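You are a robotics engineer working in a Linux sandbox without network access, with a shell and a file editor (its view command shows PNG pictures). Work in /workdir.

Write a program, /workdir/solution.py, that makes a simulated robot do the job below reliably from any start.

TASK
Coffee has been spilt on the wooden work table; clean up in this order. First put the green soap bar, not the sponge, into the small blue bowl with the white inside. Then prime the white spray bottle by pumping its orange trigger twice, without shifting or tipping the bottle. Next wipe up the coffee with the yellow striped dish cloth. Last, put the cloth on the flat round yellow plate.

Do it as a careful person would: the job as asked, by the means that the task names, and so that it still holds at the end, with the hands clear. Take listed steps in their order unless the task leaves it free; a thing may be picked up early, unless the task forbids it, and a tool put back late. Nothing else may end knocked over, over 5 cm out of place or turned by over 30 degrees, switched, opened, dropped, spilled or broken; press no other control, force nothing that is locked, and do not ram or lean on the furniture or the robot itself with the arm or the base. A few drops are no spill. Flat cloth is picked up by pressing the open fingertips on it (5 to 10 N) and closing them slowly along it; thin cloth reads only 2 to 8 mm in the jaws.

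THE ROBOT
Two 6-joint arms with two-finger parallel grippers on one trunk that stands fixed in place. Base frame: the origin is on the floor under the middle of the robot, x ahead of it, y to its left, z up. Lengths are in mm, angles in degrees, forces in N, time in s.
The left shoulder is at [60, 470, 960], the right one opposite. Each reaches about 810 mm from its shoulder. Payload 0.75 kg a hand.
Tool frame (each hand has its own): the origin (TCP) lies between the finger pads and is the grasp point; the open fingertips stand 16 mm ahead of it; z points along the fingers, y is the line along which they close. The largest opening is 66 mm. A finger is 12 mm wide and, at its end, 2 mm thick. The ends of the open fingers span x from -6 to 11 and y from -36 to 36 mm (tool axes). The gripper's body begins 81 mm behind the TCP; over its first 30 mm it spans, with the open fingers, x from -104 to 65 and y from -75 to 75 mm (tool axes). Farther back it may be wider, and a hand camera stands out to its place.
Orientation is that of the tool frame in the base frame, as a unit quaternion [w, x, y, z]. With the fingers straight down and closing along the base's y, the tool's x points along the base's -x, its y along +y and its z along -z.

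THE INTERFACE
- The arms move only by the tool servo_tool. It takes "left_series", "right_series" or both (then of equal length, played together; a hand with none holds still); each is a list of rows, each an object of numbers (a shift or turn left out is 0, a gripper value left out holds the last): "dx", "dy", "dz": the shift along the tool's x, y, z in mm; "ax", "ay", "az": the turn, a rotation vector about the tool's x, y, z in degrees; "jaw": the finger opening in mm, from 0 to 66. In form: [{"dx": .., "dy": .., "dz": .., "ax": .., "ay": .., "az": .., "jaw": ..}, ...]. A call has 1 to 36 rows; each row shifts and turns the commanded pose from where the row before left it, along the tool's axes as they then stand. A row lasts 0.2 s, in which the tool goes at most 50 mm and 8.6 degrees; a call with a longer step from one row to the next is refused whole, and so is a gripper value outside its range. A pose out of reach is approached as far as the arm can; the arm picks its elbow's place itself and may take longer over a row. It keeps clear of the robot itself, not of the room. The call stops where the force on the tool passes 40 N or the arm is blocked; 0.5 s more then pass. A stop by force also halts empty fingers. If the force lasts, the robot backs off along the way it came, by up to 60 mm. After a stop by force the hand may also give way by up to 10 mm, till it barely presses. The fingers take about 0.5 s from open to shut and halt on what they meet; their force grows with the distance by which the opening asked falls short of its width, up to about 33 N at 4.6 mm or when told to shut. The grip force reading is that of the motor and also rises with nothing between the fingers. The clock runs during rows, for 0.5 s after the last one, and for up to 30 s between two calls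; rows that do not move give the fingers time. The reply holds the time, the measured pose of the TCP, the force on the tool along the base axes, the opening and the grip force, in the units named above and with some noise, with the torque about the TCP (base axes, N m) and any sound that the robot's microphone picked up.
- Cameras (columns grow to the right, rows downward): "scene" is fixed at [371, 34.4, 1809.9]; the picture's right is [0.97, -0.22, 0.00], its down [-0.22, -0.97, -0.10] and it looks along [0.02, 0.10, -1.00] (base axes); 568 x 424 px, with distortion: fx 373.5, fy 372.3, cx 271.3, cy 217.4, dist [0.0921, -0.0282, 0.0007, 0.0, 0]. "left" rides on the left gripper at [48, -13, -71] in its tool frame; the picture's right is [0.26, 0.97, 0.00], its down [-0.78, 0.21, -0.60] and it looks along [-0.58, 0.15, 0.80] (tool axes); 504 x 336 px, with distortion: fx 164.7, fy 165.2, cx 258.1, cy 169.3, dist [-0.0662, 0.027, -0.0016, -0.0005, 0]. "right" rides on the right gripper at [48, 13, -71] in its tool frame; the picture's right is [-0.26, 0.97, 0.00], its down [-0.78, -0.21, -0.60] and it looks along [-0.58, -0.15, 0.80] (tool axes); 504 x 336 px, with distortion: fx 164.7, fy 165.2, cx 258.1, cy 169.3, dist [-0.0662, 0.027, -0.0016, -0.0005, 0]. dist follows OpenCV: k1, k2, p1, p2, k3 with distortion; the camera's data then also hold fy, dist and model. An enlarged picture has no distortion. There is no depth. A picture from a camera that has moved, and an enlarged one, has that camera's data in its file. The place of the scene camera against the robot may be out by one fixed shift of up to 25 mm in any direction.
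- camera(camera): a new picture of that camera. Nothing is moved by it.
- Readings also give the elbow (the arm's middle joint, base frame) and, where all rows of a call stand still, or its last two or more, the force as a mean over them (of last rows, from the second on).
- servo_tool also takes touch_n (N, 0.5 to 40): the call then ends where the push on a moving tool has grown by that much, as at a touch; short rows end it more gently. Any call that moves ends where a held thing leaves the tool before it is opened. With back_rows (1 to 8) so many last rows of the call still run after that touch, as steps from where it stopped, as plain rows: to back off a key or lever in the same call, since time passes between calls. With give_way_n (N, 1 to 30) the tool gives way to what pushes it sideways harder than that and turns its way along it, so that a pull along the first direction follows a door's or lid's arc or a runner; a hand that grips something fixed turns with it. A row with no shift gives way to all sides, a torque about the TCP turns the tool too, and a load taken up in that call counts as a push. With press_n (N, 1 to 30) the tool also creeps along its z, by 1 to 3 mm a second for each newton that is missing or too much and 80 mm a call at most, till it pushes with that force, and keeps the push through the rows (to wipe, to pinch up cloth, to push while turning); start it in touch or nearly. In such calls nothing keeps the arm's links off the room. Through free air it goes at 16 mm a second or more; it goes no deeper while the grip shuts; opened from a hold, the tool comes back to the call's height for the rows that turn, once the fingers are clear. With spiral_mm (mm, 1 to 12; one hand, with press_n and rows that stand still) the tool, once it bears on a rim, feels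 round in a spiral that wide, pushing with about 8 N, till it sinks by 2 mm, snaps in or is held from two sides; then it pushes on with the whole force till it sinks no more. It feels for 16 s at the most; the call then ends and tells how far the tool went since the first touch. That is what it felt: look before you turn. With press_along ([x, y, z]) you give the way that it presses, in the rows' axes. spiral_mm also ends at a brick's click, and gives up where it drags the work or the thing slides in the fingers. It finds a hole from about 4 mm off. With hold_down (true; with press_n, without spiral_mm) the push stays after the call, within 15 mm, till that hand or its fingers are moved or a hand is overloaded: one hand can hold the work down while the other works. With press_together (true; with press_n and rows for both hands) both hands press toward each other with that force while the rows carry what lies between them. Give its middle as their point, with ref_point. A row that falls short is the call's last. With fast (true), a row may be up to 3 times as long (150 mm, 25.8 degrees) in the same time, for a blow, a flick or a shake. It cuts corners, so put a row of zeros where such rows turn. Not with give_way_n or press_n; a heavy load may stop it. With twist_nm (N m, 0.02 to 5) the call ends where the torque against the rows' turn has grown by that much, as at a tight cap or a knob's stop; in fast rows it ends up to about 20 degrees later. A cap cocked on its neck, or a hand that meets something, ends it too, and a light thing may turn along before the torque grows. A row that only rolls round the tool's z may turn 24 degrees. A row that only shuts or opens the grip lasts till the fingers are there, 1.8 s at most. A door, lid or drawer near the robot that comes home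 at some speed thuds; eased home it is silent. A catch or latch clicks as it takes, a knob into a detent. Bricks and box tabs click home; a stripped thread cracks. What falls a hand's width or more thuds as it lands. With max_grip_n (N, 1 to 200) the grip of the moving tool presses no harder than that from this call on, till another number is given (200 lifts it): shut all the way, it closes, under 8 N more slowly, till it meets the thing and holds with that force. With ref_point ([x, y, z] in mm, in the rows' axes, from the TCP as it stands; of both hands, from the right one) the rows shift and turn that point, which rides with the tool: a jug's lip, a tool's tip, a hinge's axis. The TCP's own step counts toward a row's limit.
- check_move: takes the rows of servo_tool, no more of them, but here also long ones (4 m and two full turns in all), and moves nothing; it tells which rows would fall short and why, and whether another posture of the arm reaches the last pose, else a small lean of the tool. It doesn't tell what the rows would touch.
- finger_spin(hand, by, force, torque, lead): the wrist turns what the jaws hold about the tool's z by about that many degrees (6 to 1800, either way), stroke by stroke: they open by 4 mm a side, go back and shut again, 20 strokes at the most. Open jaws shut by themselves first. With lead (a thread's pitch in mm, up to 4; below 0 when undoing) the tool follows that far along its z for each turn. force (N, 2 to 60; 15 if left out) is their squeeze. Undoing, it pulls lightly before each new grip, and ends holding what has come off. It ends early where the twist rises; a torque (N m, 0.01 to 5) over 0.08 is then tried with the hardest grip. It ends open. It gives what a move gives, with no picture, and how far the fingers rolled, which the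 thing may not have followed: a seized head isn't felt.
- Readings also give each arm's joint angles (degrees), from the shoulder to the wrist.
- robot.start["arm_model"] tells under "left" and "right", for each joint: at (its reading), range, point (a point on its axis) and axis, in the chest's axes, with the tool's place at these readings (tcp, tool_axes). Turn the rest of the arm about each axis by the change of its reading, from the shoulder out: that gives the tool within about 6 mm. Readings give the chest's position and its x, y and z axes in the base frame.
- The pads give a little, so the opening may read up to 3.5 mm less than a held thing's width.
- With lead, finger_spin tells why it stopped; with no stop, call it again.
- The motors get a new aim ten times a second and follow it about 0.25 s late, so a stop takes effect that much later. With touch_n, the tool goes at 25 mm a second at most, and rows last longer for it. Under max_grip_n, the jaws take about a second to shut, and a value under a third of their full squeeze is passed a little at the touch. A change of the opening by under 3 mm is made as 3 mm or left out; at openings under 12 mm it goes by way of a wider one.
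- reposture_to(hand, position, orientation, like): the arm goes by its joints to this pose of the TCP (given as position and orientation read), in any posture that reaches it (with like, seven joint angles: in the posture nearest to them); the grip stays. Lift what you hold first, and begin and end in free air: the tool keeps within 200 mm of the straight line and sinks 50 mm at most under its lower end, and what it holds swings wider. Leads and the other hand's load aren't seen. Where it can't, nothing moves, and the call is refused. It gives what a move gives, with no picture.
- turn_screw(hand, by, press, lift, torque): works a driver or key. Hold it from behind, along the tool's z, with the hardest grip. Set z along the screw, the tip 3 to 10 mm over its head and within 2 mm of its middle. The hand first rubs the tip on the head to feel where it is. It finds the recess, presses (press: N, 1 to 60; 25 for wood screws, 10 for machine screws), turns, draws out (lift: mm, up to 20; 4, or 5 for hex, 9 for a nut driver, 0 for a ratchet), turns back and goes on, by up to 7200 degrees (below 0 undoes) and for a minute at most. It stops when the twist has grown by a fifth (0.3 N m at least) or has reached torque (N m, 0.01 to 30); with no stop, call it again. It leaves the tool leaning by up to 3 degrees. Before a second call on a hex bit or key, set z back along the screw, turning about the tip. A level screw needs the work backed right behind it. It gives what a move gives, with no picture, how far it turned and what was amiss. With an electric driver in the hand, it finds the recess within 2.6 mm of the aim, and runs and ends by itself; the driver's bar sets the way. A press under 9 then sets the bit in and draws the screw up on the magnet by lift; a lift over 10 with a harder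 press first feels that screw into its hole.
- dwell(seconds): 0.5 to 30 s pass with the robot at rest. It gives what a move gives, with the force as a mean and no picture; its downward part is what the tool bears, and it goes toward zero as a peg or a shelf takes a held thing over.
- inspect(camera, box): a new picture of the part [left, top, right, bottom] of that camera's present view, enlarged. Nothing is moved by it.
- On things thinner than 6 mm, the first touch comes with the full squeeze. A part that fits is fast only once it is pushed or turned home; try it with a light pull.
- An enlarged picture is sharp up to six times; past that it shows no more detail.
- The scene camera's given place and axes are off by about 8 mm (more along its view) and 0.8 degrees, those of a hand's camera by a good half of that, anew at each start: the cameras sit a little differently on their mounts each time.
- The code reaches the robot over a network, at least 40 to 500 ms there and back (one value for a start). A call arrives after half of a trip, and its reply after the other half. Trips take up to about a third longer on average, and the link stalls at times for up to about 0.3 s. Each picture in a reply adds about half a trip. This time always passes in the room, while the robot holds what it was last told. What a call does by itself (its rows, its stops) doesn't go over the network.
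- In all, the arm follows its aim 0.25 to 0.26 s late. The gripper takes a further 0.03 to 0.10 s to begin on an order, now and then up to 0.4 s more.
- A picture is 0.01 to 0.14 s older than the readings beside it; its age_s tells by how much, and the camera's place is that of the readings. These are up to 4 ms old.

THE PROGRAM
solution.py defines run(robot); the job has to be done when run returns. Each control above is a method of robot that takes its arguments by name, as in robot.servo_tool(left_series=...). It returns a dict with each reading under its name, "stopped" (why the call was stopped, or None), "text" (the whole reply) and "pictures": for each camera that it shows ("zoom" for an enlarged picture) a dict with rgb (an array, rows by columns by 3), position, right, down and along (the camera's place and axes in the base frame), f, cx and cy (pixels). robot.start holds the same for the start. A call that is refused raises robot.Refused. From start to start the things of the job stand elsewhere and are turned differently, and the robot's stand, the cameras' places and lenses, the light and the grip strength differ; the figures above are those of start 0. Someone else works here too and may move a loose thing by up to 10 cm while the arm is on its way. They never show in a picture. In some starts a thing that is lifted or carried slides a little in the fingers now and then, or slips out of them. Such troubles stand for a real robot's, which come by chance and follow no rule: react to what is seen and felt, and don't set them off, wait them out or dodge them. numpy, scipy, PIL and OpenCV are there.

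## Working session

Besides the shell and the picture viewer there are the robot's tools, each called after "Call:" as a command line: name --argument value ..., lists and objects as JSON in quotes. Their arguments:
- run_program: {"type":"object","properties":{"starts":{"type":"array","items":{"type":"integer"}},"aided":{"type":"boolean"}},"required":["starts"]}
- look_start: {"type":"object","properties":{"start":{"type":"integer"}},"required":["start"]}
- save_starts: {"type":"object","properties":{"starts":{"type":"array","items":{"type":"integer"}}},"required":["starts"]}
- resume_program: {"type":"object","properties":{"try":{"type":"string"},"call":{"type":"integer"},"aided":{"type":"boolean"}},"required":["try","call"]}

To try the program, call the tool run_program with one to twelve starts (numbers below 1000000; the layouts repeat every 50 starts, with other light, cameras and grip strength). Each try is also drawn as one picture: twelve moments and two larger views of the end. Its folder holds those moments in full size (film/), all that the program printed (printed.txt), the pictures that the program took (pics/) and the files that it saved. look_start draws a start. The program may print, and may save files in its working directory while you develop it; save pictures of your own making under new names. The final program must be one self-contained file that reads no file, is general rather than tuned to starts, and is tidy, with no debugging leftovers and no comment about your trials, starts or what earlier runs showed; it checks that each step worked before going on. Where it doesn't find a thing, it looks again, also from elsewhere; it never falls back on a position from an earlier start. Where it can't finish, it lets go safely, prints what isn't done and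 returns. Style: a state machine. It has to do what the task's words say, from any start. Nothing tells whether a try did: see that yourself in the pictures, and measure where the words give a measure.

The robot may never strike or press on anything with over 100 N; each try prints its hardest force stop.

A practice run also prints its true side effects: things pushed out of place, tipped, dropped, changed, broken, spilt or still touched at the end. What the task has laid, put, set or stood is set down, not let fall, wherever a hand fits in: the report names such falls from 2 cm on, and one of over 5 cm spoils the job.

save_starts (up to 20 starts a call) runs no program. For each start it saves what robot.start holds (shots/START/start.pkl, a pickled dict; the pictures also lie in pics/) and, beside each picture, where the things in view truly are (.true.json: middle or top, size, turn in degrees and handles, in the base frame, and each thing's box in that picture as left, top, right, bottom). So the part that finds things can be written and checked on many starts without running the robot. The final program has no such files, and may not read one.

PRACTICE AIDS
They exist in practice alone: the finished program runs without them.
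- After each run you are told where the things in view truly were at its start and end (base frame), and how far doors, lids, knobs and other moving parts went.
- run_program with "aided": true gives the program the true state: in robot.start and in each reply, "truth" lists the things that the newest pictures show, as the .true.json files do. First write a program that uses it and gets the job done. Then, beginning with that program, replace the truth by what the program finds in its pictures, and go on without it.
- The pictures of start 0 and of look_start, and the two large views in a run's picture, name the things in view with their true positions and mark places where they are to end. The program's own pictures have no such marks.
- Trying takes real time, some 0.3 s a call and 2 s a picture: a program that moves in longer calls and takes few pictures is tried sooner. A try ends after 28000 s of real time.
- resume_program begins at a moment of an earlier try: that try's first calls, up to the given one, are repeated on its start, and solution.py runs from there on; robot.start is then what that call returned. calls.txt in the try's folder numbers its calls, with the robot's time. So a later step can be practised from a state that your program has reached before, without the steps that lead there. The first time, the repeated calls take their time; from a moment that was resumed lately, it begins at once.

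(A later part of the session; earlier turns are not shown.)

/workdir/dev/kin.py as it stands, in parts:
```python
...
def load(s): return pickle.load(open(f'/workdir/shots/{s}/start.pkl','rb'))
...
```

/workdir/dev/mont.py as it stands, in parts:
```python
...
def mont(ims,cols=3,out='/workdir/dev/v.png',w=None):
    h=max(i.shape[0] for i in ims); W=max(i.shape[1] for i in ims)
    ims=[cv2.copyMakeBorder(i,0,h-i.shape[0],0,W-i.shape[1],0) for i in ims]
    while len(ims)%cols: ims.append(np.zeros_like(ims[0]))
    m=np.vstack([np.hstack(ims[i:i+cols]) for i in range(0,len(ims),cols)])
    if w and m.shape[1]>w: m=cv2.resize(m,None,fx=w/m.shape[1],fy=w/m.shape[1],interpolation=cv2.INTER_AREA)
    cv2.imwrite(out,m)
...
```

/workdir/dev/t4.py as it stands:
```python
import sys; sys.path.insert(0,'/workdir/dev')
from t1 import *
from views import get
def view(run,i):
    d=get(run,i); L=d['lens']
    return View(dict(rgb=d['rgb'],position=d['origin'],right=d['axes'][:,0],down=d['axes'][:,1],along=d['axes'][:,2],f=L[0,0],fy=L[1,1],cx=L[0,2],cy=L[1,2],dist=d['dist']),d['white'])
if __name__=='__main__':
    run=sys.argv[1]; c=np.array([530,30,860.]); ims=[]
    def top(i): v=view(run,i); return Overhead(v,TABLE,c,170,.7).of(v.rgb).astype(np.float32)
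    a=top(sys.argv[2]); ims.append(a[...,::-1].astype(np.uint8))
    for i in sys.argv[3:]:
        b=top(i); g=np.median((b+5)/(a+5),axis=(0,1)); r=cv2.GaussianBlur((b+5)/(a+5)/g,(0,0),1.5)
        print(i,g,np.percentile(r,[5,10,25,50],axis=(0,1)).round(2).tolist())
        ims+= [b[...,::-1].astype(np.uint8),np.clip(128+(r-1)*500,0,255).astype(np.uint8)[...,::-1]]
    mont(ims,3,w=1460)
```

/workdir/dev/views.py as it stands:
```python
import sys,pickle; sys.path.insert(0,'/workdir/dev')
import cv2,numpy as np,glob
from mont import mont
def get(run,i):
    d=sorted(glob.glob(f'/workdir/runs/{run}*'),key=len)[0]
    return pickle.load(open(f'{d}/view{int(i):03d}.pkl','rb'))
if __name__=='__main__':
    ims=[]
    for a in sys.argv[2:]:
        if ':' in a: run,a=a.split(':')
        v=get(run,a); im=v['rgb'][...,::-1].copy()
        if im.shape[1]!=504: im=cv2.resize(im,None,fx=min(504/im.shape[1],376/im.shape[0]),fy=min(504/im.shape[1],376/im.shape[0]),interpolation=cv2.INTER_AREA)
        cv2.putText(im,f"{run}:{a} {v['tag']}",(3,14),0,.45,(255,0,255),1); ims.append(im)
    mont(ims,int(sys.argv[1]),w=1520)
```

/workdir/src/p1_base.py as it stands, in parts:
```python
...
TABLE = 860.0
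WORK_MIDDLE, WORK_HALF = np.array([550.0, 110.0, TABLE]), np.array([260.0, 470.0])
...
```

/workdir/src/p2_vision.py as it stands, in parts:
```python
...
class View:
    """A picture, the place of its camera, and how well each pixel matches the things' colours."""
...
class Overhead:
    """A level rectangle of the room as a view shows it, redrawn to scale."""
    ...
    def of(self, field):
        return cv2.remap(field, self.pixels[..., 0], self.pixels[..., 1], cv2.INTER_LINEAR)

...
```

View /workdir/dev/v.png

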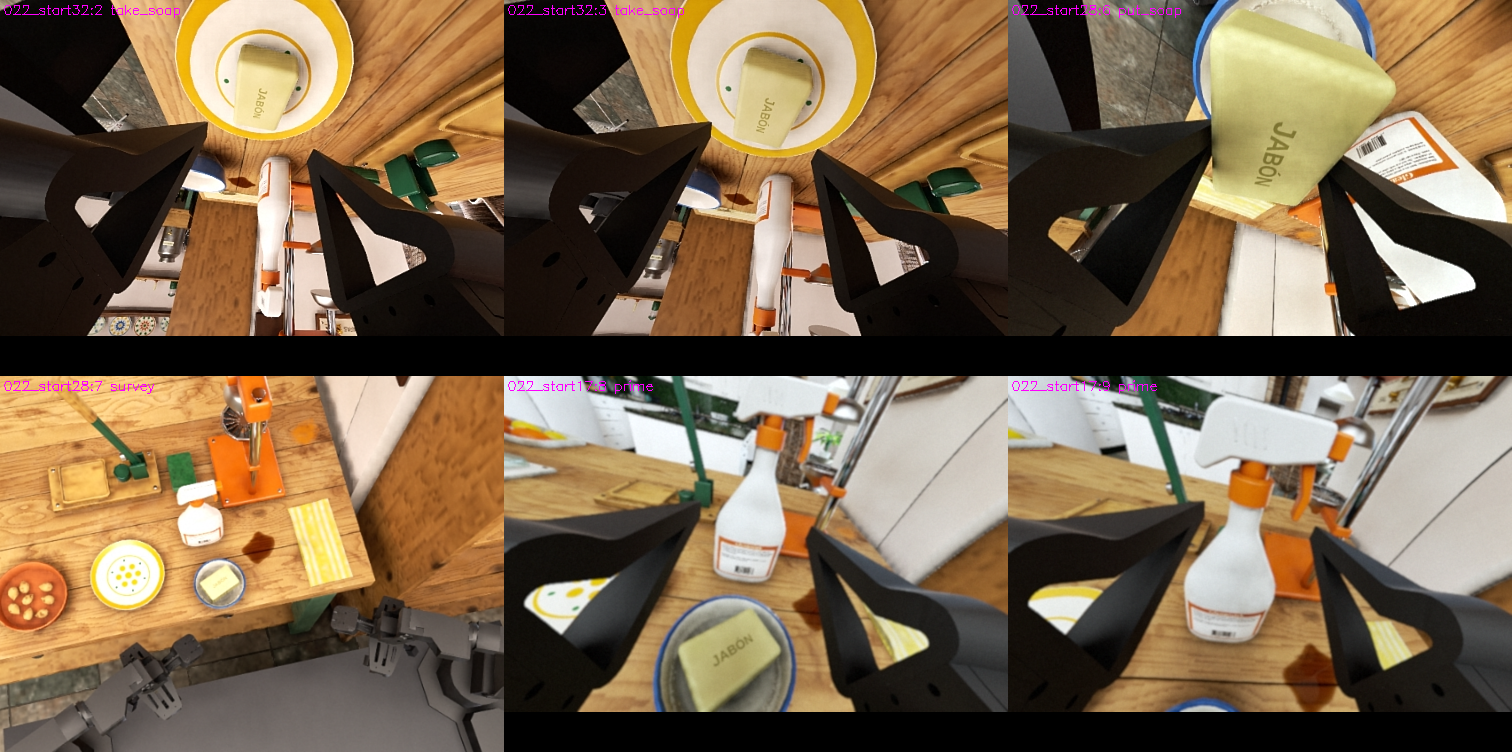

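```bash
cd /workdir && cat > dev/t9.py <<'EOF'
import sys,re; sys.path.insert(0,'/workdir/dev')
from t4 import *
ims=[]
g=lambda f:cv2.cvtColor((np.clip(f,0,1)*255).astype(np.uint8),cv2.COLOR_GRAY2BGR)
for run,i in (('022_start32',5),('022_start32',4)):
    v=view(run,i); top=Overhead(v,900,np.array([570,258,900.]),100,.6)
    ims+=[top.of(v.rgb)[...,::-1].copy(),g(top.of(v.colours['soap'])),g(top.of(v.colours['yellow']))]
    print(v.white,top.of(v.rgb)[166,166],top.of(v.rgb)[166,200])
for run,i,c in (('022_start28',7,(380,65)),('022_start28',1,(380,65))):
    v=view(run,i); top=Overhead(v,921,np.array([*c,921.]),100,.6)
    ims+=[top.of(v.rgb)[...,::-1].copy(),g(top.of(v.colours['blue'])),g(top.of(v.colours['white']))]
    print(v.white)
mont(ims,6,w=1600)
EOF
python3 dev/t9.py; grep -h "find_bowl" runs/02[0-2]*/log.txt | sed 's/.*yaw 0//' | tr -d '\n' | cut -c1-900
```

```text
[255. 255. 255.] [195 177 105] [207 186 119]
[255. 255. 255.] [183 163  87] [222 201 132]
[255. 255. 254.]
[255. 255. 254.]
 [0.6] [0.44] [0.45] [0.46] [0.45] [0.84] [0.34] [0.73] [0.74] [0.74] [0.73] [0.33] [0.6] [0.61] [0.61] [0.61] [0.61] [0.61] [0.61] [0.61] [0.61] [0.61] [0.61] [0.61] [0.62] [0.61] [0.61] [0.61] [0.61] [0.61] [0.61] [0.62] [0.65] [0.45] [0.55] [0.55] [0.55] [0.84] [0.32] [0.75] [0.76] [0.75] [0.73] [0.44] [0.6] [0.61] [0.61] [0.72] [0.72] [0.41] [0.61] [0.61] [0.94] [0.51] [0.82] [0.83] [0.82] [0.82] [0.38] [0.73] [0.72] [0.72] [0.72] [0.47] [0.28]  66.8    find_bowl None [0.23]  66.8    find_bowl None [0.23]  77.6    find_bowl None [0.26]  85.1    find_bowl None [0.25]  92.9    find_bowl None [0.26]  96.7    find_bowl None [0.23]  96.7    find_bowl None [0.23] 107.6    find_bowl None [0.25] 115.0    find_bowl None [0.25] 122.3    find_bowl None [0.23] 126.2    find_bowl None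 [0.24] 126.2    find_bowl None [0.23] 137.8    find_bowl None [0.27] 145.6    find_bowl None [0.25] 152.9    find
```

View /workdir/dev/v.png

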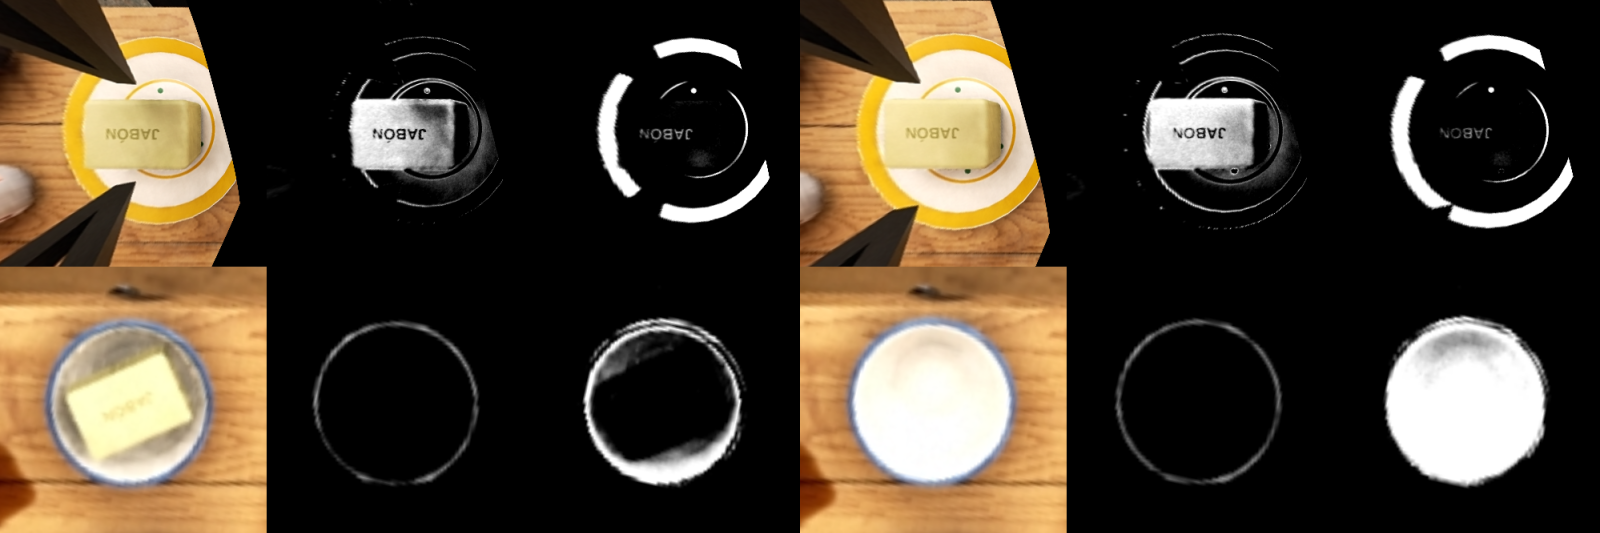

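```bash
cd /workdir && cat > dev/t10.py <<'EOF'
import sys,re; sys.path.insert(0,'/workdir/dev')
from t4 import *
def wood(v):
    p=Overhead(v,TABLE,WORK_MIDDLE,WORK_HALF,4.0).of(v.rgb).reshape(-1,3).astype(float)
    p=p[p.max(1)>60]; w=np.log((p[:,0]+8)/(p[:,2]+8)); r=np.log((p[:,0]+8)/(p[:,1]+8))
    p=p[(w>.3)&(w<1.2)&(r>.1)&(r<.6)]
    p=p[p[:,1]>np.percentile(p[:,1],40)]
    return np.median(p,axis=0),len(p)
rows=[]
for s in range(40):
    v=View(load(s)['pictures']['scene']); m,n=wood(v); q=(m+8)/(v.white+8)
    rows.append((v.white.max(),f'{s} {v.white} {m} g={q[1]:.2f} r={np.log(q[0]/q[1]):.2f} y={np.log(q[1]/q[2]):.2f}'))
rows.sort()
for i in range(20): print(rows[i][1].ljust(70),rows[i+20][1])
for run in ('022_start32','022_start9','022_start17','022_start11'):
    for i in (2,4,5,6,8,10,13,15):
        v=view(run,i); m,n=wood(v); q=(m+8)/(v.white+8); print(f'{v.white.max():.0f} g={q[1]:.2f} r={np.log(q[0]/q[1]):.2f} y={np.log(q[1]/q[2]):.2f}',end=' | ')
    print()
EOF
python3 dev/t10.py
```

```text
9 [207. 204. 200.] [168. 126.  75.] g=0.63 r=0.26 y=0.46               21 [242. 239. 236.] [191. 144.  88.] g=0.62 r=0.26 y=0.45
36 [217. 215. 209.] [175. 134.  77.] g=0.64 r=0.24 y=0.49              39 [242. 241. 238.] [190. 147.  91.] g=0.62 r=0.24 y=0.44
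29 [220. 215. 206.] [176. 128.  69.] g=0.61 r=0.28 y=0.53              27 [235. 239. 243.] [182. 141.  89.] g=0.60 r=0.26 y=0.45
26 [223. 224. 217.] [180. 140.  78.] g=0.64 r=0.24 y=0.51              37 [243. 225. 210.] [204. 154.  86.] g=0.70 r=0.19 y=0.48
11 [219. 225. 223.] [167. 131.  79.] g=0.60 r=0.26 y=0.46              35 [243.5 238.  226. ] [196. 148.  83.] g=0.63 r=0.25 y=0.49
12 [227.5 207.  189. ] [186. 131.  69.] g=0.65 r=0.24 y=0.50           0 [239. 242. 244.] [191. 150.  96.] g=0.63 r=0.24 y=0.43
16 [228. 227. 219.] [179. 135.  78.] g=0.61 r=0.26 y=0.47              19 [239. 244. 242.] [191. 153.  94.] g=0.64 r=0.23 y=0.45
20 [229. 226. 221.] [180. 136.  82.] g=0.62 r=0.25 y=0.45              33 [245. 239. 229.] [193. 142.  80.] g=0.61 r=0.27 y=0.49
25 [231. 221. 211.] [184. 136.  76.] g=0.63 r=0.24 y=0.49              6 [246. 233. 220.] [199. 141.  77.] g=0.62 r=0.28 y=0.51
34 [231. 229. 225.] [191. 149.  88.] g=0.66 r=0.23 y=0.47              10 [248. 238. 230.] [206. 161.  95.] g=0.69 r=0.20 y=0.46
13 [234. 228. 217.] [188. 141.  79.] g=0.63 r=0.25 y=0.49              14 [248. 236. 222.] [198. 144.  77.] g=0.62 r=0.26 y=0.52
38 [234. 233. 228.] [186. 142.  83.] g=0.62 r=0.25 y=0.48              30 [248. 240. 230.] [197. 144.  79.] g=0.61 r=0.27 y=0.52
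5 [235. 230. 221.] [186. 135.  75.] g=0.60 r=0.28 y=0.51               8 [250. 242. 235.] [205. 156.  93.] g=0.66 r=0.23 y=0.46
7 [236. 226. 215.] [187. 139.  79.] g=0.63 r=0.24 y=0.48               1 [254. 254. 250.] [206. 157.  92.] g=0.63 r=0.26 y=0.49
4 [237. 233. 228.] [191.5 149.   93. ] g=0.65 r=0.22 y=0.42            15 [254. 250. 244.] [207. 162. 100.] g=0.66 r=0.22 y=0.43
24 [238. 237. 232.] [193. 149.  89.] g=0.64 r=0.24 y=0.46              17 [202. 238. 254.] [141. 121.  77.] g=0.52 r=0.30 y=0.48
3 [239. 232. 225.] [195. 147.  86.] g=0.65 r=0.24 y=0.47               18 [255. 255. 253.] [219. 173. 102.] g=0.69 r=0.23 y=0.49
31 [240. 232. 223.] [197. 148.  84.] g=0.65 r=0.24 y=0.49              2 [255. 254. 244.] [202. 149.  81.] g=0.60 r=0.29 y=0.53
23 [241. 230. 217.] [199.  148.   81.5] g=0.66 r=0.24 y=0.50           22 [255. 247. 234.] [208. 157.  87.] g=0.65 r=0.24 y=0.50
32 [241. 234. 224.] [193. 144.  83.] g=0.63 r=0.25 y=0.47              28 [255. 255. 251.] [226. 166.  94.] g=0.66 r=0.30 y=0.52
255 g=0.63 r=0.28 y=0.47 | 255 g=0.63 r=0.29 y=0.45 | 255 g=0.63 r=0.27 y=0.45 | 241 g=0.64 r=0.24 y=0.45 | 252 g=0.62 r=0.24 y=0.42 | 255 g=0.61 r=0.28 y=0.42 | 255 g=0.62 r=0.28 y=0.44 | 255 g=0.63 r=0.27 y=0.45 | 
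236 g=0.63 r=0.24 y=0.46 | 222 g=0.60 r=0.28 y=0.41 | 226 g=0.59 r=0.29 y=0.41 | 206 g=0.63 r=0.24 y=0.46 | 202 g=0.63 r=0.25 y=0.46 | 206 g=0.63 r=0.26 y=0.45 | 234 g=0.72 r=0.21 y=0.33 | 210 g=0.64 r=0.24 y=0.47 | 
225 g=0.61 r=0.26 y=0.47 | 251 g=0.61 r=0.27 y=0.45 | 233 g=0.60 r=0.28 y=0.46 | 224 g=0.60 r=0.25 y=0.45 | 236 g=0.65 r=0.23 y=0.45 | 254 g=0.51 r=0.31 y=0.48 | 238 g=0.63 r=0.26 y=0.45 | 240 g=0.67 r=0.24 y=0.42 | 
224 g=0.59 r=0.27 y=0.48 | 243 g=0.55 r=0.31 y=0.45 | 250 g=0.53 r=0.30 y=0.46 | 211 g=0.61 r=0.26 y=0.45 | 240 g=0.60 r=0.26 y=0.47 | 210 g=0.59 r=0.28 y=0.47 | 176 g=0.70 r=0.23 y=0.43 | 228 g=0.61 r=0.24 y=0.45 | 
```

```bash
cd /workdir && wc -l src/*.py && cat src/p1_base.py && cat src/p3_arm.py
```

```text
  119 src/p1_base.py
  327 src/p2_vision.py
  117 src/p3_arm.py
  413 src/p4_job.py
  976 total
"""Cleans up spilt coffee: soap into the bowl, prime the spray bottle, wipe, cloth onto the plate.

The scene camera's picture of the table is the map in which everything is placed. The hand
cameras find their own place in that map from the wood grain, which corrects the arms' readings.
Lengths are in mm, angles in degrees, forces in N.
"""
import copy
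import itertools
from collections import Counter, namedtuple

import cv2
import numpy as np
from scipy.ndimage import map_coordinates
from scipy.optimize import least_squares
from scipy.spatial.transform import Rotation

UP = np.array([0.0, 0.0, 1.0])

# The table, the part of it that is searched, and the things on it.
TABLE = 860.0
WORK_MIDDLE, WORK_HALF = np.array([550.0, 110.0, TABLE]), np.array([260.0, 470.0])
PLATE_RADIUS, PLATE_RIM, PLATE_FLOOR = 90.0, TABLE + 19, TABLE + 8
BOWL_RADIUS, BOWL_RIM, BOWL_SEAT = 61.0, TABLE + 61, TABLE + 37
SOAP_HEIGHT = 32.0
BOTTLE_RADIUS, BOTTLE_TOP, COLLAR = 36.0, TABLE + 272, TABLE + 209

# The robot.
SHOULDERS = {'left': np.array([60.0, 470.0, 960.0]), 'right': np.array([60.0, -470.0, 960.0])}
WRIST_REACH = 575.0
WRIST_TO_TCP, TCP_TO_TIP = 199.7, 16.4
OPEN = 66.0

MOST_TROUBLES = 10


class Trouble(Exception):
    """A step did not go as planned."""


# ---------------------------------------------------------------- geometry

def unit(vector):
    return np.asarray(vector, float) / np.linalg.norm(vector)


def bearing(degrees):
    return np.array([np.cos(np.radians(degrees)), np.sin(np.radians(degrees)), 0.0])


def azimuth(vector):
    return np.degrees(np.arctan2(vector[1], vector[0]))


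def wrap(degrees, period=360):
    return (degrees + period / 2) % period - period / 2


def spun(degrees):
    return Rotation.from_rotvec(np.radians(degrees)).as_matrix()


def spin_of(axes):
    return np.degrees(Rotation.from_matrix(axes).as_rotvec())


def level(point, z):
    return np.array([point[0], point[1], z])


def apart(a, b):
    """Horizontal distance."""
    return np.linalg.norm(np.asarray(a)[..., :2] - np.asarray(b)[..., :2], axis=-1)


def gap(points, middle, radius, top):
    """How far the nearest of the points stays from an upright cylinder."""
    return np.maximum(apart(points, middle) - radius, points[:, 2] - top).min()


def stance(heading, tilt):
    """Tool axes with level fingertips and the fingers swung from straight down toward a heading."""
    along = bearing(heading) * np.sin(np.radians(tilt)) - UP * np.cos(np.radians(tilt))
    across = bearing(heading + 90)
    return np.column_stack([np.cross(across, along), across, along])


def pose_of(tip, heading, tilt):
    """The place and axes of the tool for a stance with the fingertips at a point."""
    axes = stance(heading, tilt)
    return tip - TCP_TO_TIP * axes[:, 2], axes


def lattice(*axes):
    return np.stack(np.meshgrid(*axes, indexing='ij'), -1).reshape(-1, len(axes))


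def ring(radius, z=0.0, count=36, squash=1.0):
    angles = np.linspace(0, 2 * np.pi, count, endpoint=False)
    return np.c_[radius * np.cos(angles), squash * radius * np.sin(angles), np.full(count, z)]


def rectangle(back, front, half_width, heights):
    """Points along the sides of a rectangle at each height, leaving out the corners."""
    return np.r_[lattice(np.linspace(back + 6, front - 6, 14), [-half_width, half_width], heights),
                 lattice([back, front], np.linspace(-0.6, 0.6, 7) * half_width, heights)]


def ramp(value, zero, one):
    return np.clip((value - zero) / (one - zero), 0, 1).astype(np.float32)


def disc(diameter):
    return cv2.getStructuringElement(cv2.MORPH_ELLIPSE, (int(diameter) | 1,) * 2)


def sample(field, pixels, outside='constant'):
    return map_coordinates(field, [pixels[..., 1], pixels[..., 0]], order=1, mode=outside)



# ---------------------------------------------------------------- the arms

def row(shift=(0, 0, 0), turn=(0, 0, 0), **jaw):
    return dict(zip(('dx', 'dy', 'dz', 'ax', 'ay', 'az'), map(float, (*shift, *turn))), **jaw)


def box(x, y, z):
    return lattice(*[np.linspace(low, high, int((high - low) / 25) + 2) for low, high in (x, y, z)])


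# Points that fill the open hand, in tool axes: fingers, rail, camera, housing, wrist.
HAND = np.r_[box((-6, 11), (-36, 36), (0, 16)), box((-25, 25), (-55, 55), (-81, -35)),
             box((-30, 35), (-75, 75), (-111, -81)), box((30, 65), (-30, 30), (-111, -70)),
             box((-104, -30), (-28, 28), (-150, -81)), box((-40, 40), (-40, 40), (-240, -111))]


class Arm:
    """One arm, worked in the map's frame: its readings are corrected by what its camera sees."""

    def __init__(self, robot, name):
        self.robot, self.name, self.shoulder = robot, name, SHOULDERS[name]
        self.shift, self.twist = np.zeros(3), np.eye(3)
        self.read(robot.start)
        self.aim, self.aim_axes = self.reading, self.reading_axes
        camera = View(robot.start['pictures'][name])
        self.mount = self.axes.T @ (camera.origin - self.place), self.axes.T @ camera.axes
        self.mount_fit = 0.6
        self.rest = None  # where what the hand holds can be set down

    @property
    def place(self):
        return self.reading + self.shift

    @property
    def axes(self):
        return self.reading_axes @ self.twist

    def read(self, reply):
        self.reading = np.array(reply[f'{self.name}_position'], float)
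        self.reading_axes = Rotation.from_quat(np.roll(reply[f'{self.name}_orientation'], -1)).as_matrix()
        self.opening = reply[f'{self.name}_opening']

    def heading_to(self, place):
        return azimuth(place - self.shoulder)

    def spare_reach(self, place, axes):
        wrist = place - self.shift - WRIST_TO_TCP * axes[:, 2]
        return WRIST_REACH - np.linalg.norm(wrist - self.shoulder)

    def view(self):
        view = View(self.robot.camera(camera=self.name)['pictures'][self.name])
        if self.mount_fit < 0.9 and self.opening > OPEN - 1.5:
            fitted, share = fit_mount(view.placed(*self.mount))
            if share > self.mount_fit:
                self.mount, self.mount_fit = (fitted.origin, fitted.axes), share
        return view.placed(self.place + self.axes @ self.mount[0], self.axes @ self.mount[1])

    def look(self, table):
        """A view from the hand's camera; where the map shows its true place, the correction is renewed."""
        view = self.view()
        located = table.locate(view)
        if located:
            axes = located.axes @ self.mount[1].T
            self.shift = located.origin - axes @ self.mount[0] - self.reading
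            self.twist = self.reading_axes.T @ axes
        return located or view

    def play(self, rows, **options):
        """Runs rows and keeps track of the commanded pose, which a stop or the end of the reach sets anew."""
        for first in range(0, len(rows), 36):
            series = rows[first:first + 36]
            reply = self.robot.servo_tool(**{f'{self.name}_series': series}, **options)
            self.read(reply)
            for step in series:
                self.aim = self.aim + self.aim_axes @ [step['dx'], step['dy'], step['dz']]
                self.aim_axes = self.aim_axes @ spun([step['ax'], step['ay'], step['az']])
            far_off = np.linalg.norm(self.reading - self.aim) > 45
            if reply['stopped'] or far_off or 'out of reach' in reply['text']:
                self.aim, self.aim_axes = self.reading, self.reading_axes
            if reply['stopped'] or far_off:
                raise Trouble(reply['stopped'] or f'the {self.name} hand fell short of its goal')
        return reply

    def command(self, aim, aim_axes, step):
        shift, turn = aim - self.aim, spin_of(self.aim_axes.T @ aim_axes)
        count = int(max(np.linalg.norm(shift) / step, np.linalg.norm(turn) / min(7, step / 2.5))) + 1
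        self.play([row((self.aim_axes @ spun(turn * i / count)).T @ shift / count, turn / count)
                   for i in range(count)] + [row()])

    def move(self, place, axes, step=30):
        """Commands a pose, along a straight line; friction leaves the hand some millimetres off it."""
        self.command(place - self.shift, axes @ self.twist.T, step)

    def move_by(self, shift, step=15):
        self.command(self.aim + shift, self.aim_axes, step)

    def trim(self, place, axes):
        """Adds what is still missing to the command; exact while the hand keeps going one way."""
        self.command(self.aim + place - self.place, axes @ self.axes.T @ self.aim_axes, 20)

    def touch_down(self, press, lowest):
        """Lowers the hand until its command lies so much farther below it than in free air."""
        free = max(10, self.reading[2] - self.aim[2])
        while self.place[2] > lowest:
            height = self.reading[2]
            self.move_by(-3 * UP)
            lag = self.reading[2] - self.aim[2]
            if height - self.reading[2] > 2:
                free = lag
            if lag - free > press:
                return
        raise Trouble('nothing was felt under the hand')

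    def set_jaw(self, *openings):
        self.play([row(jaw=float(opening)) for opening in openings] + [row()] * 3)
```

```bash
cd /workdir && cat src/p2_vision.py
```

```text
# ---------------------------------------------------------------- pictures

class View:
    """A picture, the place of its camera, and how well each pixel matches the things' colours."""

    def __init__(self, picture, white=None):
        self.rgb = picture['rgb']
        self.origin = np.array(picture['position'], float)
        self.axes = np.column_stack([picture['right'], picture['down'], picture['along']]).astype(float)
        self.lens = np.array([[picture['f'], 0, picture['cx']],
                              [0, picture.get('fy', picture['f']), picture['cy']], [0, 0, 1.0]])
        self.distortion = np.array(picture.get('dist', np.zeros(5)), float)
        self.white = self.find_white() if white is None else white
        self.colours = self.classify()

    def find_white(self):
        """The colour of the white things on the table; they hold the most blue."""
        pixels = Overhead(self, TABLE, WORK_MIDDLE, WORK_HALF, 4.0).of(self.rgb).reshape(-1, 3)
        pixels = pixels[pixels.max(1) > 60]
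        if len(pixels) < 200:
            pixels = self.rgb.reshape(-1, 3)
        return np.median(pixels[pixels[:, 2] >= np.percentile(pixels[:, 2], 98)], axis=0)

    def classify(self):
        red, green, blue = np.moveaxis((self.rgb + 8.0) / (self.white + 8.0), -1, 0)
        redder, yellower = np.log(red / green), np.log(green / blue)
        warmth = redder + yellower
        pale = ramp(green, 0.48, 0.62) * ramp(redder, 0.16, 0.07)
        return {
            'white': pale * ramp(yellower, 0.2, 0.08) * ramp(warmth, -0.35, -0.15),
            'soap': pale * ramp(yellower, 0.08, 0.18) * ramp(yellower, 0.6, 0.45),
            'yellow': ramp(green, 0.35, 0.5) * ramp(yellower - 2.5 * redder, 0.2, 0.5),
            'blue': ramp(blue, 0.25, 0.4) * ramp(warmth, -0.05, -0.5),
            'orange': ramp(red, 0.4, 0.6) * ramp(redder, 0.25, 0.45) * ramp(warmth, 1.05, 1.65),
            'coffee': ramp(red, 0.72, 0.58) * ramp(warmth, 0.8, 1.1),
            'wood': ramp(red, 0.5, 0.65) * ramp(redder, 0.08, 0.16) * ramp(warmth, 1.6, 1.3),
        }

    def placed(self, origin, axes):
        other = copy.copy(self)
        other.origin, other.axes = origin, axes
        return other

    def nudged(self, change):
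        return self.placed(self.origin + change[:3], spun(change[3:]) @ self.axes)

    def project(self, points):
        local = (np.asarray(points, float) - self.origin) @ self.axes
        depth = np.maximum(local[..., 2], 1e-3)
        x, y = np.clip(local[..., 0] / depth, -9, 9), np.clip(local[..., 1] / depth, -9, 9)
        k1, k2, p1, p2, k3 = self.distortion
        r2 = np.minimum(x * x + y * y, 4.0)
        gain = 1 + r2 * (k1 + r2 * (k2 + r2 * k3))
        u = x * gain + 2 * p1 * x * y + p2 * (r2 + 2 * x * x)
        v = y * gain + 2 * p2 * x * y + p1 * (r2 + 2 * y * y)
        return np.stack([u, v], -1) * self.lens.diagonal()[:2] + self.lens[:2, 2]

    def rays(self, pixels):
        flat = cv2.undistortPoints(pixels.reshape(-1, 1, 2).astype(float), self.lens, self.distortion)[:, 0]
        rays = np.c_[flat, np.ones(len(flat))] @ self.axes.T
        return rays / np.linalg.norm(rays, axis=1, keepdims=True)

    def on_table(self, pixels):
        rays = self.rays(pixels)
        return self.origin + rays * ((TABLE - self.origin[2]) / rays[:, 2])[:, None]


class Overhead:
    """A level rectangle of the room as a view shows it, redrawn to scale."""

    def __init__(self, view, z, middle, half, cell=1.0):
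        half = np.broadcast_to(half, 2)
        self.corner, self.z, self.cell = middle[:2] - half, z, cell
        rows, columns = (2 * half / cell).astype(int)
        self.points = self.place(np.stack(np.meshgrid(np.arange(columns), np.arange(rows)), -1))
        self.pixels = view.project(self.points).astype(np.float32)

    def place(self, cells):
        xy = self.corner + np.asarray(cells, float)[..., ::-1] * self.cell
        return np.concatenate([xy, np.full(xy.shape[:-1] + (1,), self.z)], -1)

    def of(self, field):
        return cv2.remap(field, self.pixels[..., 0], self.pixels[..., 1], cv2.INTER_LINEAR)

    def blobs(self, mask, filled, thinnest):
        """The connected parts of a mask, with narrow gaps filled and thin strips left out."""
        mask = cv2.morphologyEx(mask.astype(np.uint8), cv2.MORPH_CLOSE, disc(filled / self.cell))
        mask = cv2.morphologyEx(mask, cv2.MORPH_OPEN, disc(thinnest / self.cell))
        count, labels = cv2.connectedComponents(mask)
        return [labels == label for label in range(1, count)]

    def area(self, blob):
        return blob.sum() * self.cell ** 2

    def around(self, blob, width):
        return (cv2.dilate(blob.astype(np.uint8), disc(2 * width / self.cell)) > 0) & ~blob


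class TableMap:
    """The wood grain as the scene camera sees it, to find where a hand camera truly is."""

    def __init__(self, view):
        self.sift = cv2.SIFT_create(contrastThreshold=0.02)
        self.points, self.marks = self.features(view, WORK_MIDDLE, WORK_HALF + 60)

    def features(self, view, middle, half):
        top = Overhead(view, TABLE, middle, half)
        grey = cv2.cvtColor(top.of(view.rgb), cv2.COLOR_RGB2GRAY).astype(np.float32)
        lit = cv2.erode((grey > 35).astype(np.uint8), disc(5))
        tone = np.log(grey + 10) * lit
        mean = cv2.GaussianBlur(tone, (0, 0), 10) / (cv2.GaussianBlur(lit * 1.0, (0, 0), 10) + 1e-3)
        grain = np.clip(128 + (tone - mean) * lit * 500, 0, 255).astype(np.uint8)
        keys, marks = self.sift.detectAndCompute(grain, lit)
        return top.place(np.reshape([key.pt for key in keys], (-1, 2))), marks

    def locate(self, view):
        """The view with its camera at its true place, or None."""
        change = np.zeros(6)
        for gate in (80, 12):
            guess = view.nudged(change)
            points, marks = self.features(guess, view.origin + 150 * view.axes[:, 2], 300)
            if len(points) < 30:
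                return None
            near = (apart(points[:, None], self.points[None]) < gate).astype(np.uint8)
            matches = [pair[0] for pair in cv2.BFMatcher().knnMatch(marks, self.marks, 2, near)
                       if len(pair) == 1 or len(pair) == 2 and pair[0].distance < 0.85 * pair[1].distance]
            if len(matches) < 30:
                return None
            seen, known = points[[m.queryIdx for m in matches]], self.points[[m.trainIdx for m in matches]]
            good = cv2.findHomography(seen[:, :2], known[:, :2], cv2.RANSAC, 2.0, maxIters=5000)[1].ravel() > 0
            if good.sum() < 25:
                return None
            pixels, known = guess.project(seen[good]), known[good]
            change = least_squares(lambda x: (view.nudged(x).on_table(pixels) - known)[:, :2].ravel(),
                                   change, loss='cauchy', f_scale=0.7).x
        plausible = np.linalg.norm(change[:3]) < 70 and np.linalg.norm(change[3:]) < 12
        return view.nudged(change) if plausible else None


def fit_mount(view):
    """Where a hand camera sits on its gripper, from the outline of the dark, open fingers.

    The view is given and returned in tool axes, with the share of the outline that fits.
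    """
    corners = np.array([[14.8, 44.8, -10], [9.6, 33, 16.4], [-0.75, 33, 16.4], [-21.5, 38.3, -45]])
    edges = [(a * [1, side, 1], b * [1, side, 1], share, side) for side in (1, -1)
             for a, b, count in zip(corners, corners[1:], (10, 8, 16)) for share in np.linspace(0.12, 0.88, count)]
    starts, ends, shares, sides = map(np.array, zip(*edges))
    points = starts + (ends - starts) * shares[:, None]

    def outward(guess):
        run = guess.project(points + 0.01 * (ends - starts)) - guess.project(points)
        return np.c_[-run[:, 1], run[:, 0]] * (sides / np.linalg.norm(run, axis=1))[:, None]

    def miss(change):
        return ((view.nudged(change).project(points) - edge) * normals).sum(1)

    light = view.rgb.max(2).astype(np.float32)
    shifts = lattice(*[np.arange(-15, 15.1, 1.5)] * 3)
    field = cv2.GaussianBlur(np.clip(light, 40, 110), (0, 0), 1.5)
    pixels, normals = view.project(points - shifts[:, None]), outward(view)
    contrast = sample(field, pixels + 3 * normals, 'nearest') - sample(field, pixels - 3 * normals, 'nearest')
    change = np.r_[shifts[contrast.mean(1).argmax()], 0, 0, 0]
    field = cv2.GaussianBlur(light, (0, 0), 0.7)
    for reach in (5, 3, 2.5):
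        pixels, normals = view.nudged(change).project(points), outward(view.nudged(change))
        steps = np.arange(-reach, reach + 0.01, 0.25)
        profile = sample(field, pixels[:, None] + normals[:, None] * steps[:, None], 'nearest')
        slope = np.gradient(cv2.GaussianBlur(profile, (7, 1), 1.5), axis=1)
        edge = pixels + normals * steps[slope.argmax(1)][:, None]
        weight = np.clip(slope.max(1) / 5, 0, 1) * (profile[:, 0] < 90)
        change = least_squares(lambda x: np.r_[miss(x) * weight / 0.4, x[:3] / 5, x[3:] / 0.3],
                               change, loss='soft_l1').x
    return view.nudged(change), np.mean((np.abs(miss(change)) < 1) & (weight > 0.3))


# ---------------------------------------------------------------- finding the things

Thing = namedtuple('Thing', 'place yaw')
Patch = namedtuple('Patch', 'place points depths')


class Shape:
    """A rigid thing as groups of points, each with a colour that counts for it or against it."""

    def __init__(self, *groups):
        self.groups = groups

    def fit(self, view, guess, *stages):
        """Searches grids of (x, y, z, yaw), each given by its reaches and steps; returns the best and its score."""
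        best = np.r_[guess.place, guess.yaw]
        for reaches, steps in stages:
            reaches, steps = np.broadcast_arrays(reaches, steps)
            poses = best + lattice(*[np.arange(-(r // s), r // s + 1) * s for r, s in zip(reaches, steps)])
            blur = max(0.5, 0.5 * steps[1] * view.lens[0, 0] / np.linalg.norm(best[:3] - view.origin))
            turns = spun(poses[:, 3:] * UP).transpose(0, 2, 1)
            scores = sum(weight * sample(cv2.GaussianBlur(view.colours[colour], (0, 0), blur),
                                         view.project(points @ turns + poses[:, None, :3])).mean(1)
                         for colour, weight, points in self.groups)
            best = poses[scores.argmax()]
        return Thing(best[:3], best[3]), scores.max()


def head_shape(side):
    """The orange collar, trigger and nozzle, looked at along +y or -y: x toward the nozzle, origin under the collar."""
    outlines = [(0, [(16.4, 3), (16.4, 18)]), (0, [(-16.4, 18), (-16.4, 3)]),
                (-6, [(38.3, -7), (44.7, -7), (46.4, 14), (39.5, 36)]), (3, [(31, 33), (38.5, 13), (37.5, -5)]),
                (-7, [(48, 44), (58.5, 44), (58.5, 58), (48, 58)])]
    edge = [(16.4 * bearing(angle), -UP) for angle in range(-140, -39, 10)]
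    for depth, corners in outlines:
        for a, b in itertools.pairwise(np.insert(np.array(corners, float), 1, depth, axis=1)):
            shares = np.arange(1, np.linalg.norm(b - a), 2.0)
            edge += [(a + share * unit(b - a), np.cross([0, 1, 0], unit(b - a))) for share in shares]
    points, normals = (np.array(part) * [1, side, 1] for part in zip(*edge))
    return Shape(('orange', 1, points - 1.5 * normals), ('orange', -1, points + 1.5 * normals))


PLATE = Shape(('yellow', 0.6, np.r_[ring(79.5, -2), ring(85.5, -0.5)]),
              ('yellow', -0.3, np.r_[ring(73, -4), ring(92)]), ('white', 0.4, ring(66, -6)))
BOWL = Shape(('blue', 0.7, ring(59.4, count=60)), ('blue', -0.4, np.r_[ring(52), ring(67)]),
             ('white', 0.3, ring(51)), ('white', -0.3, ring(68)))
BOTTLE = Shape(('white', 0.4, np.r_[ring(45, 60, 8, 0.5), ring(46, 110, 12, 0.5), ring(22, 155, 6, 0.6)]),
               ('white', 0.3, lattice([-26, -10, 10, 28, 43], [-9, 9], [250, 266])),
               ('orange', 0.3, lattice([51, 56], [-3, 3], [258, 264])),
               ('white', -0.4, np.r_[ring(70, 0, 16, 0.65), lattice([-52, 56], [-10, 10], [264])]))
CROWN = Shape(('white', 1, rectangle(-18, 41, 10, [269])), ('white', -1, rectangle(-22, 47, 15, [269])))
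SOAP = Shape(('soap', 1, rectangle(-36, 36, 24, [-2, -28])), ('soap', -1, rectangle(-43, 43, 31, [-2, -28])))


def find_round(shape, z, view, near=WORK_MIDDLE, half=WORK_HALF, least=0.3):
    thing, score = shape.fit(view, Thing(level(near, z), 0), ((*np.broadcast_to(half, 2), 0, 0), 5),
                             ((6, 6, 0, 0), 1))
    return thing if score > least else None


def find_plate(view, **where):
    return find_round(PLATE, PLATE_RIM, view, **where)


def find_bowl(view, **where):
    return find_round(BOWL, BOWL_RIM, view, **where)


def find_bottle(view):
    stages = ((*WORK_HALF, 0, 0), 10), ((12, 12, 0, 12), (3, 3, 1, 6))
    thing, score = max((BOTTLE.fit(view, Thing(WORK_MIDDLE, yaw), *stages) for yaw in range(10, 360, 20)),
                       key=lambda fit: fit[1])
    if score < 0.65:
        return None
    return CROWN.fit(view, thing, ((10, 10, 0, 28), (2, 2, 1, 4)), ((2, 2, 0, 4), (0.5, 0.5, 1, 1)))[0]


def find_soap(view, z, near=WORK_MIDDLE, half=WORK_HALF):
    """The middle of the soap's top, taken to lie at the height z, and the heading of its long side."""
    top = Overhead(view, z, near, half)
    yellow = top.of(view.colours['yellow'])
    found = []
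    for blob in top.blobs(top.of(view.colours['soap']) > 0.5, 1, 21):
        middle, (length, width), angle = cv2.minAreaRect(top.points[blob][:, :2].astype(np.float32))
        if length < width:
            length, width, angle = width, length, angle + 90
        if 45 < length < 125 and 26 < width < 85 and yellow[blob].mean() < 0.5:
            found.append((abs(length - 80) + abs(width - 55), Thing(level(middle, z), angle)))
    if not found:
        return None
    rough = min(found, key=lambda entry: entry[0])[1]
    return SOAP.fit(view, rough, ((14, 14, 0, 8), (2, 2, 1, 4)), ((2, 2, 0, 3), (0.5, 0.5, 1, 1)))[0]


def as_patch(top, blob):
    depths = cv2.distanceTransform(blob.astype(np.uint8), cv2.DIST_L2, 3) * top.cell
    return Patch(top.points[blob].mean(0), top.points[blob], depths[blob])


def find_cloth(view, near=WORK_MIDDLE, half=WORK_HALF):
    """The points that the cloth covers, each with its distance from the cloth's edge."""
    top = Overhead(view, TABLE + 8, near, half, 2.0)
    yellow = top.of(view.colours['yellow']) > 0.5
    blobs = [blob for blob in top.blobs(yellow | (top.of(view.colours['soap']) > 0.5), 5, 28)
             if top.area(blob) > 2500 and top.area(blob & yellow) > 0.3 * top.area(blob)]
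    return as_patch(top, max(blobs, key=top.area)) if blobs else None


def find_spill(view):
    """The thickest dark brown blot that has wood all round it."""
    top = Overhead(view, TABLE, WORK_MIDDLE, WORK_HALF, 2.0)
    wood = top.of(view.colours['wood'])
    blots = [(as_patch(top, blob), wood[top.around(blob, 20)].mean())
             for blob in top.blobs(top.of(view.colours['coffee']) > 0.5, 5, 9)
             if 1200 < top.area(blob) < 25000 and blob[1:-1, 1:-1].sum() == blob.sum()]
    blots = [(patch.depths.max() * share, patch) for patch, share in blots if share > 0.6]
    return max(blots, key=lambda blot: blot[0])[1] if blots else None


def find_remains(view, spill):
    """The points of the spill that are still clearly darker than the wood round them."""
    top = Overhead(view, TABLE, spill.place, 90)
    green = top.of(view.rgb[..., 1])
    dark = cv2.morphologyEx((green < 0.7 * np.percentile(green, 60)).astype(np.uint8), cv2.MORPH_OPEN, disc(5))
    return spill.points[sample(dark, (spill.points[:, :2] - top.corner)[:, ::-1]) > 0]


def find_peak(views, near):
    """The top of the hanging cloth, where the lines of sight to it from several views meet."""
    weights, targets = [0.05 * np.eye(3)], [0.05 * near]
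    for view in views:
        mask = np.maximum(view.colours['yellow'], view.colours['soap']) > 0.5
        labels = cv2.connectedComponents(cv2.morphologyEx(mask.astype(np.uint8), cv2.MORPH_OPEN, disc(3)))[1]
        if not labels.any():
            return None
        rays, labels = view.rays(np.argwhere(labels)[:, ::-1]), labels[labels > 0]
        close = np.linalg.norm(np.cross(rays, near - view.origin), axis=1) < 50
        if close.sum() < 100:
            return None
        rays = rays[close & (labels == np.bincount(labels[close]).argmax())]
        sight = unit(rays[np.argsort(rays[:, 2])[-8:]].mean(0))
        weights.append(np.eye(3) - np.outer(sight, sight))
        targets.append(weights[-1] @ view.origin)
    peak = np.linalg.lstsq(np.vstack(weights), np.hstack(targets), rcond=None)[0]
    return peak if np.linalg.norm(peak - near) < 50 else None


def cloth_has_moved(before, now, cloth):
    """Whether two views of one camera show much wood turned to cloth."""
    top = Overhead(now, TABLE, cloth.place, 220, 2.0)
    covered = top.of(before.colours['wood'] * now.colours['yellow']) > 0.4
    return sum(map(top.area, top.blobs(covered, 15, 11))) > 1200
```

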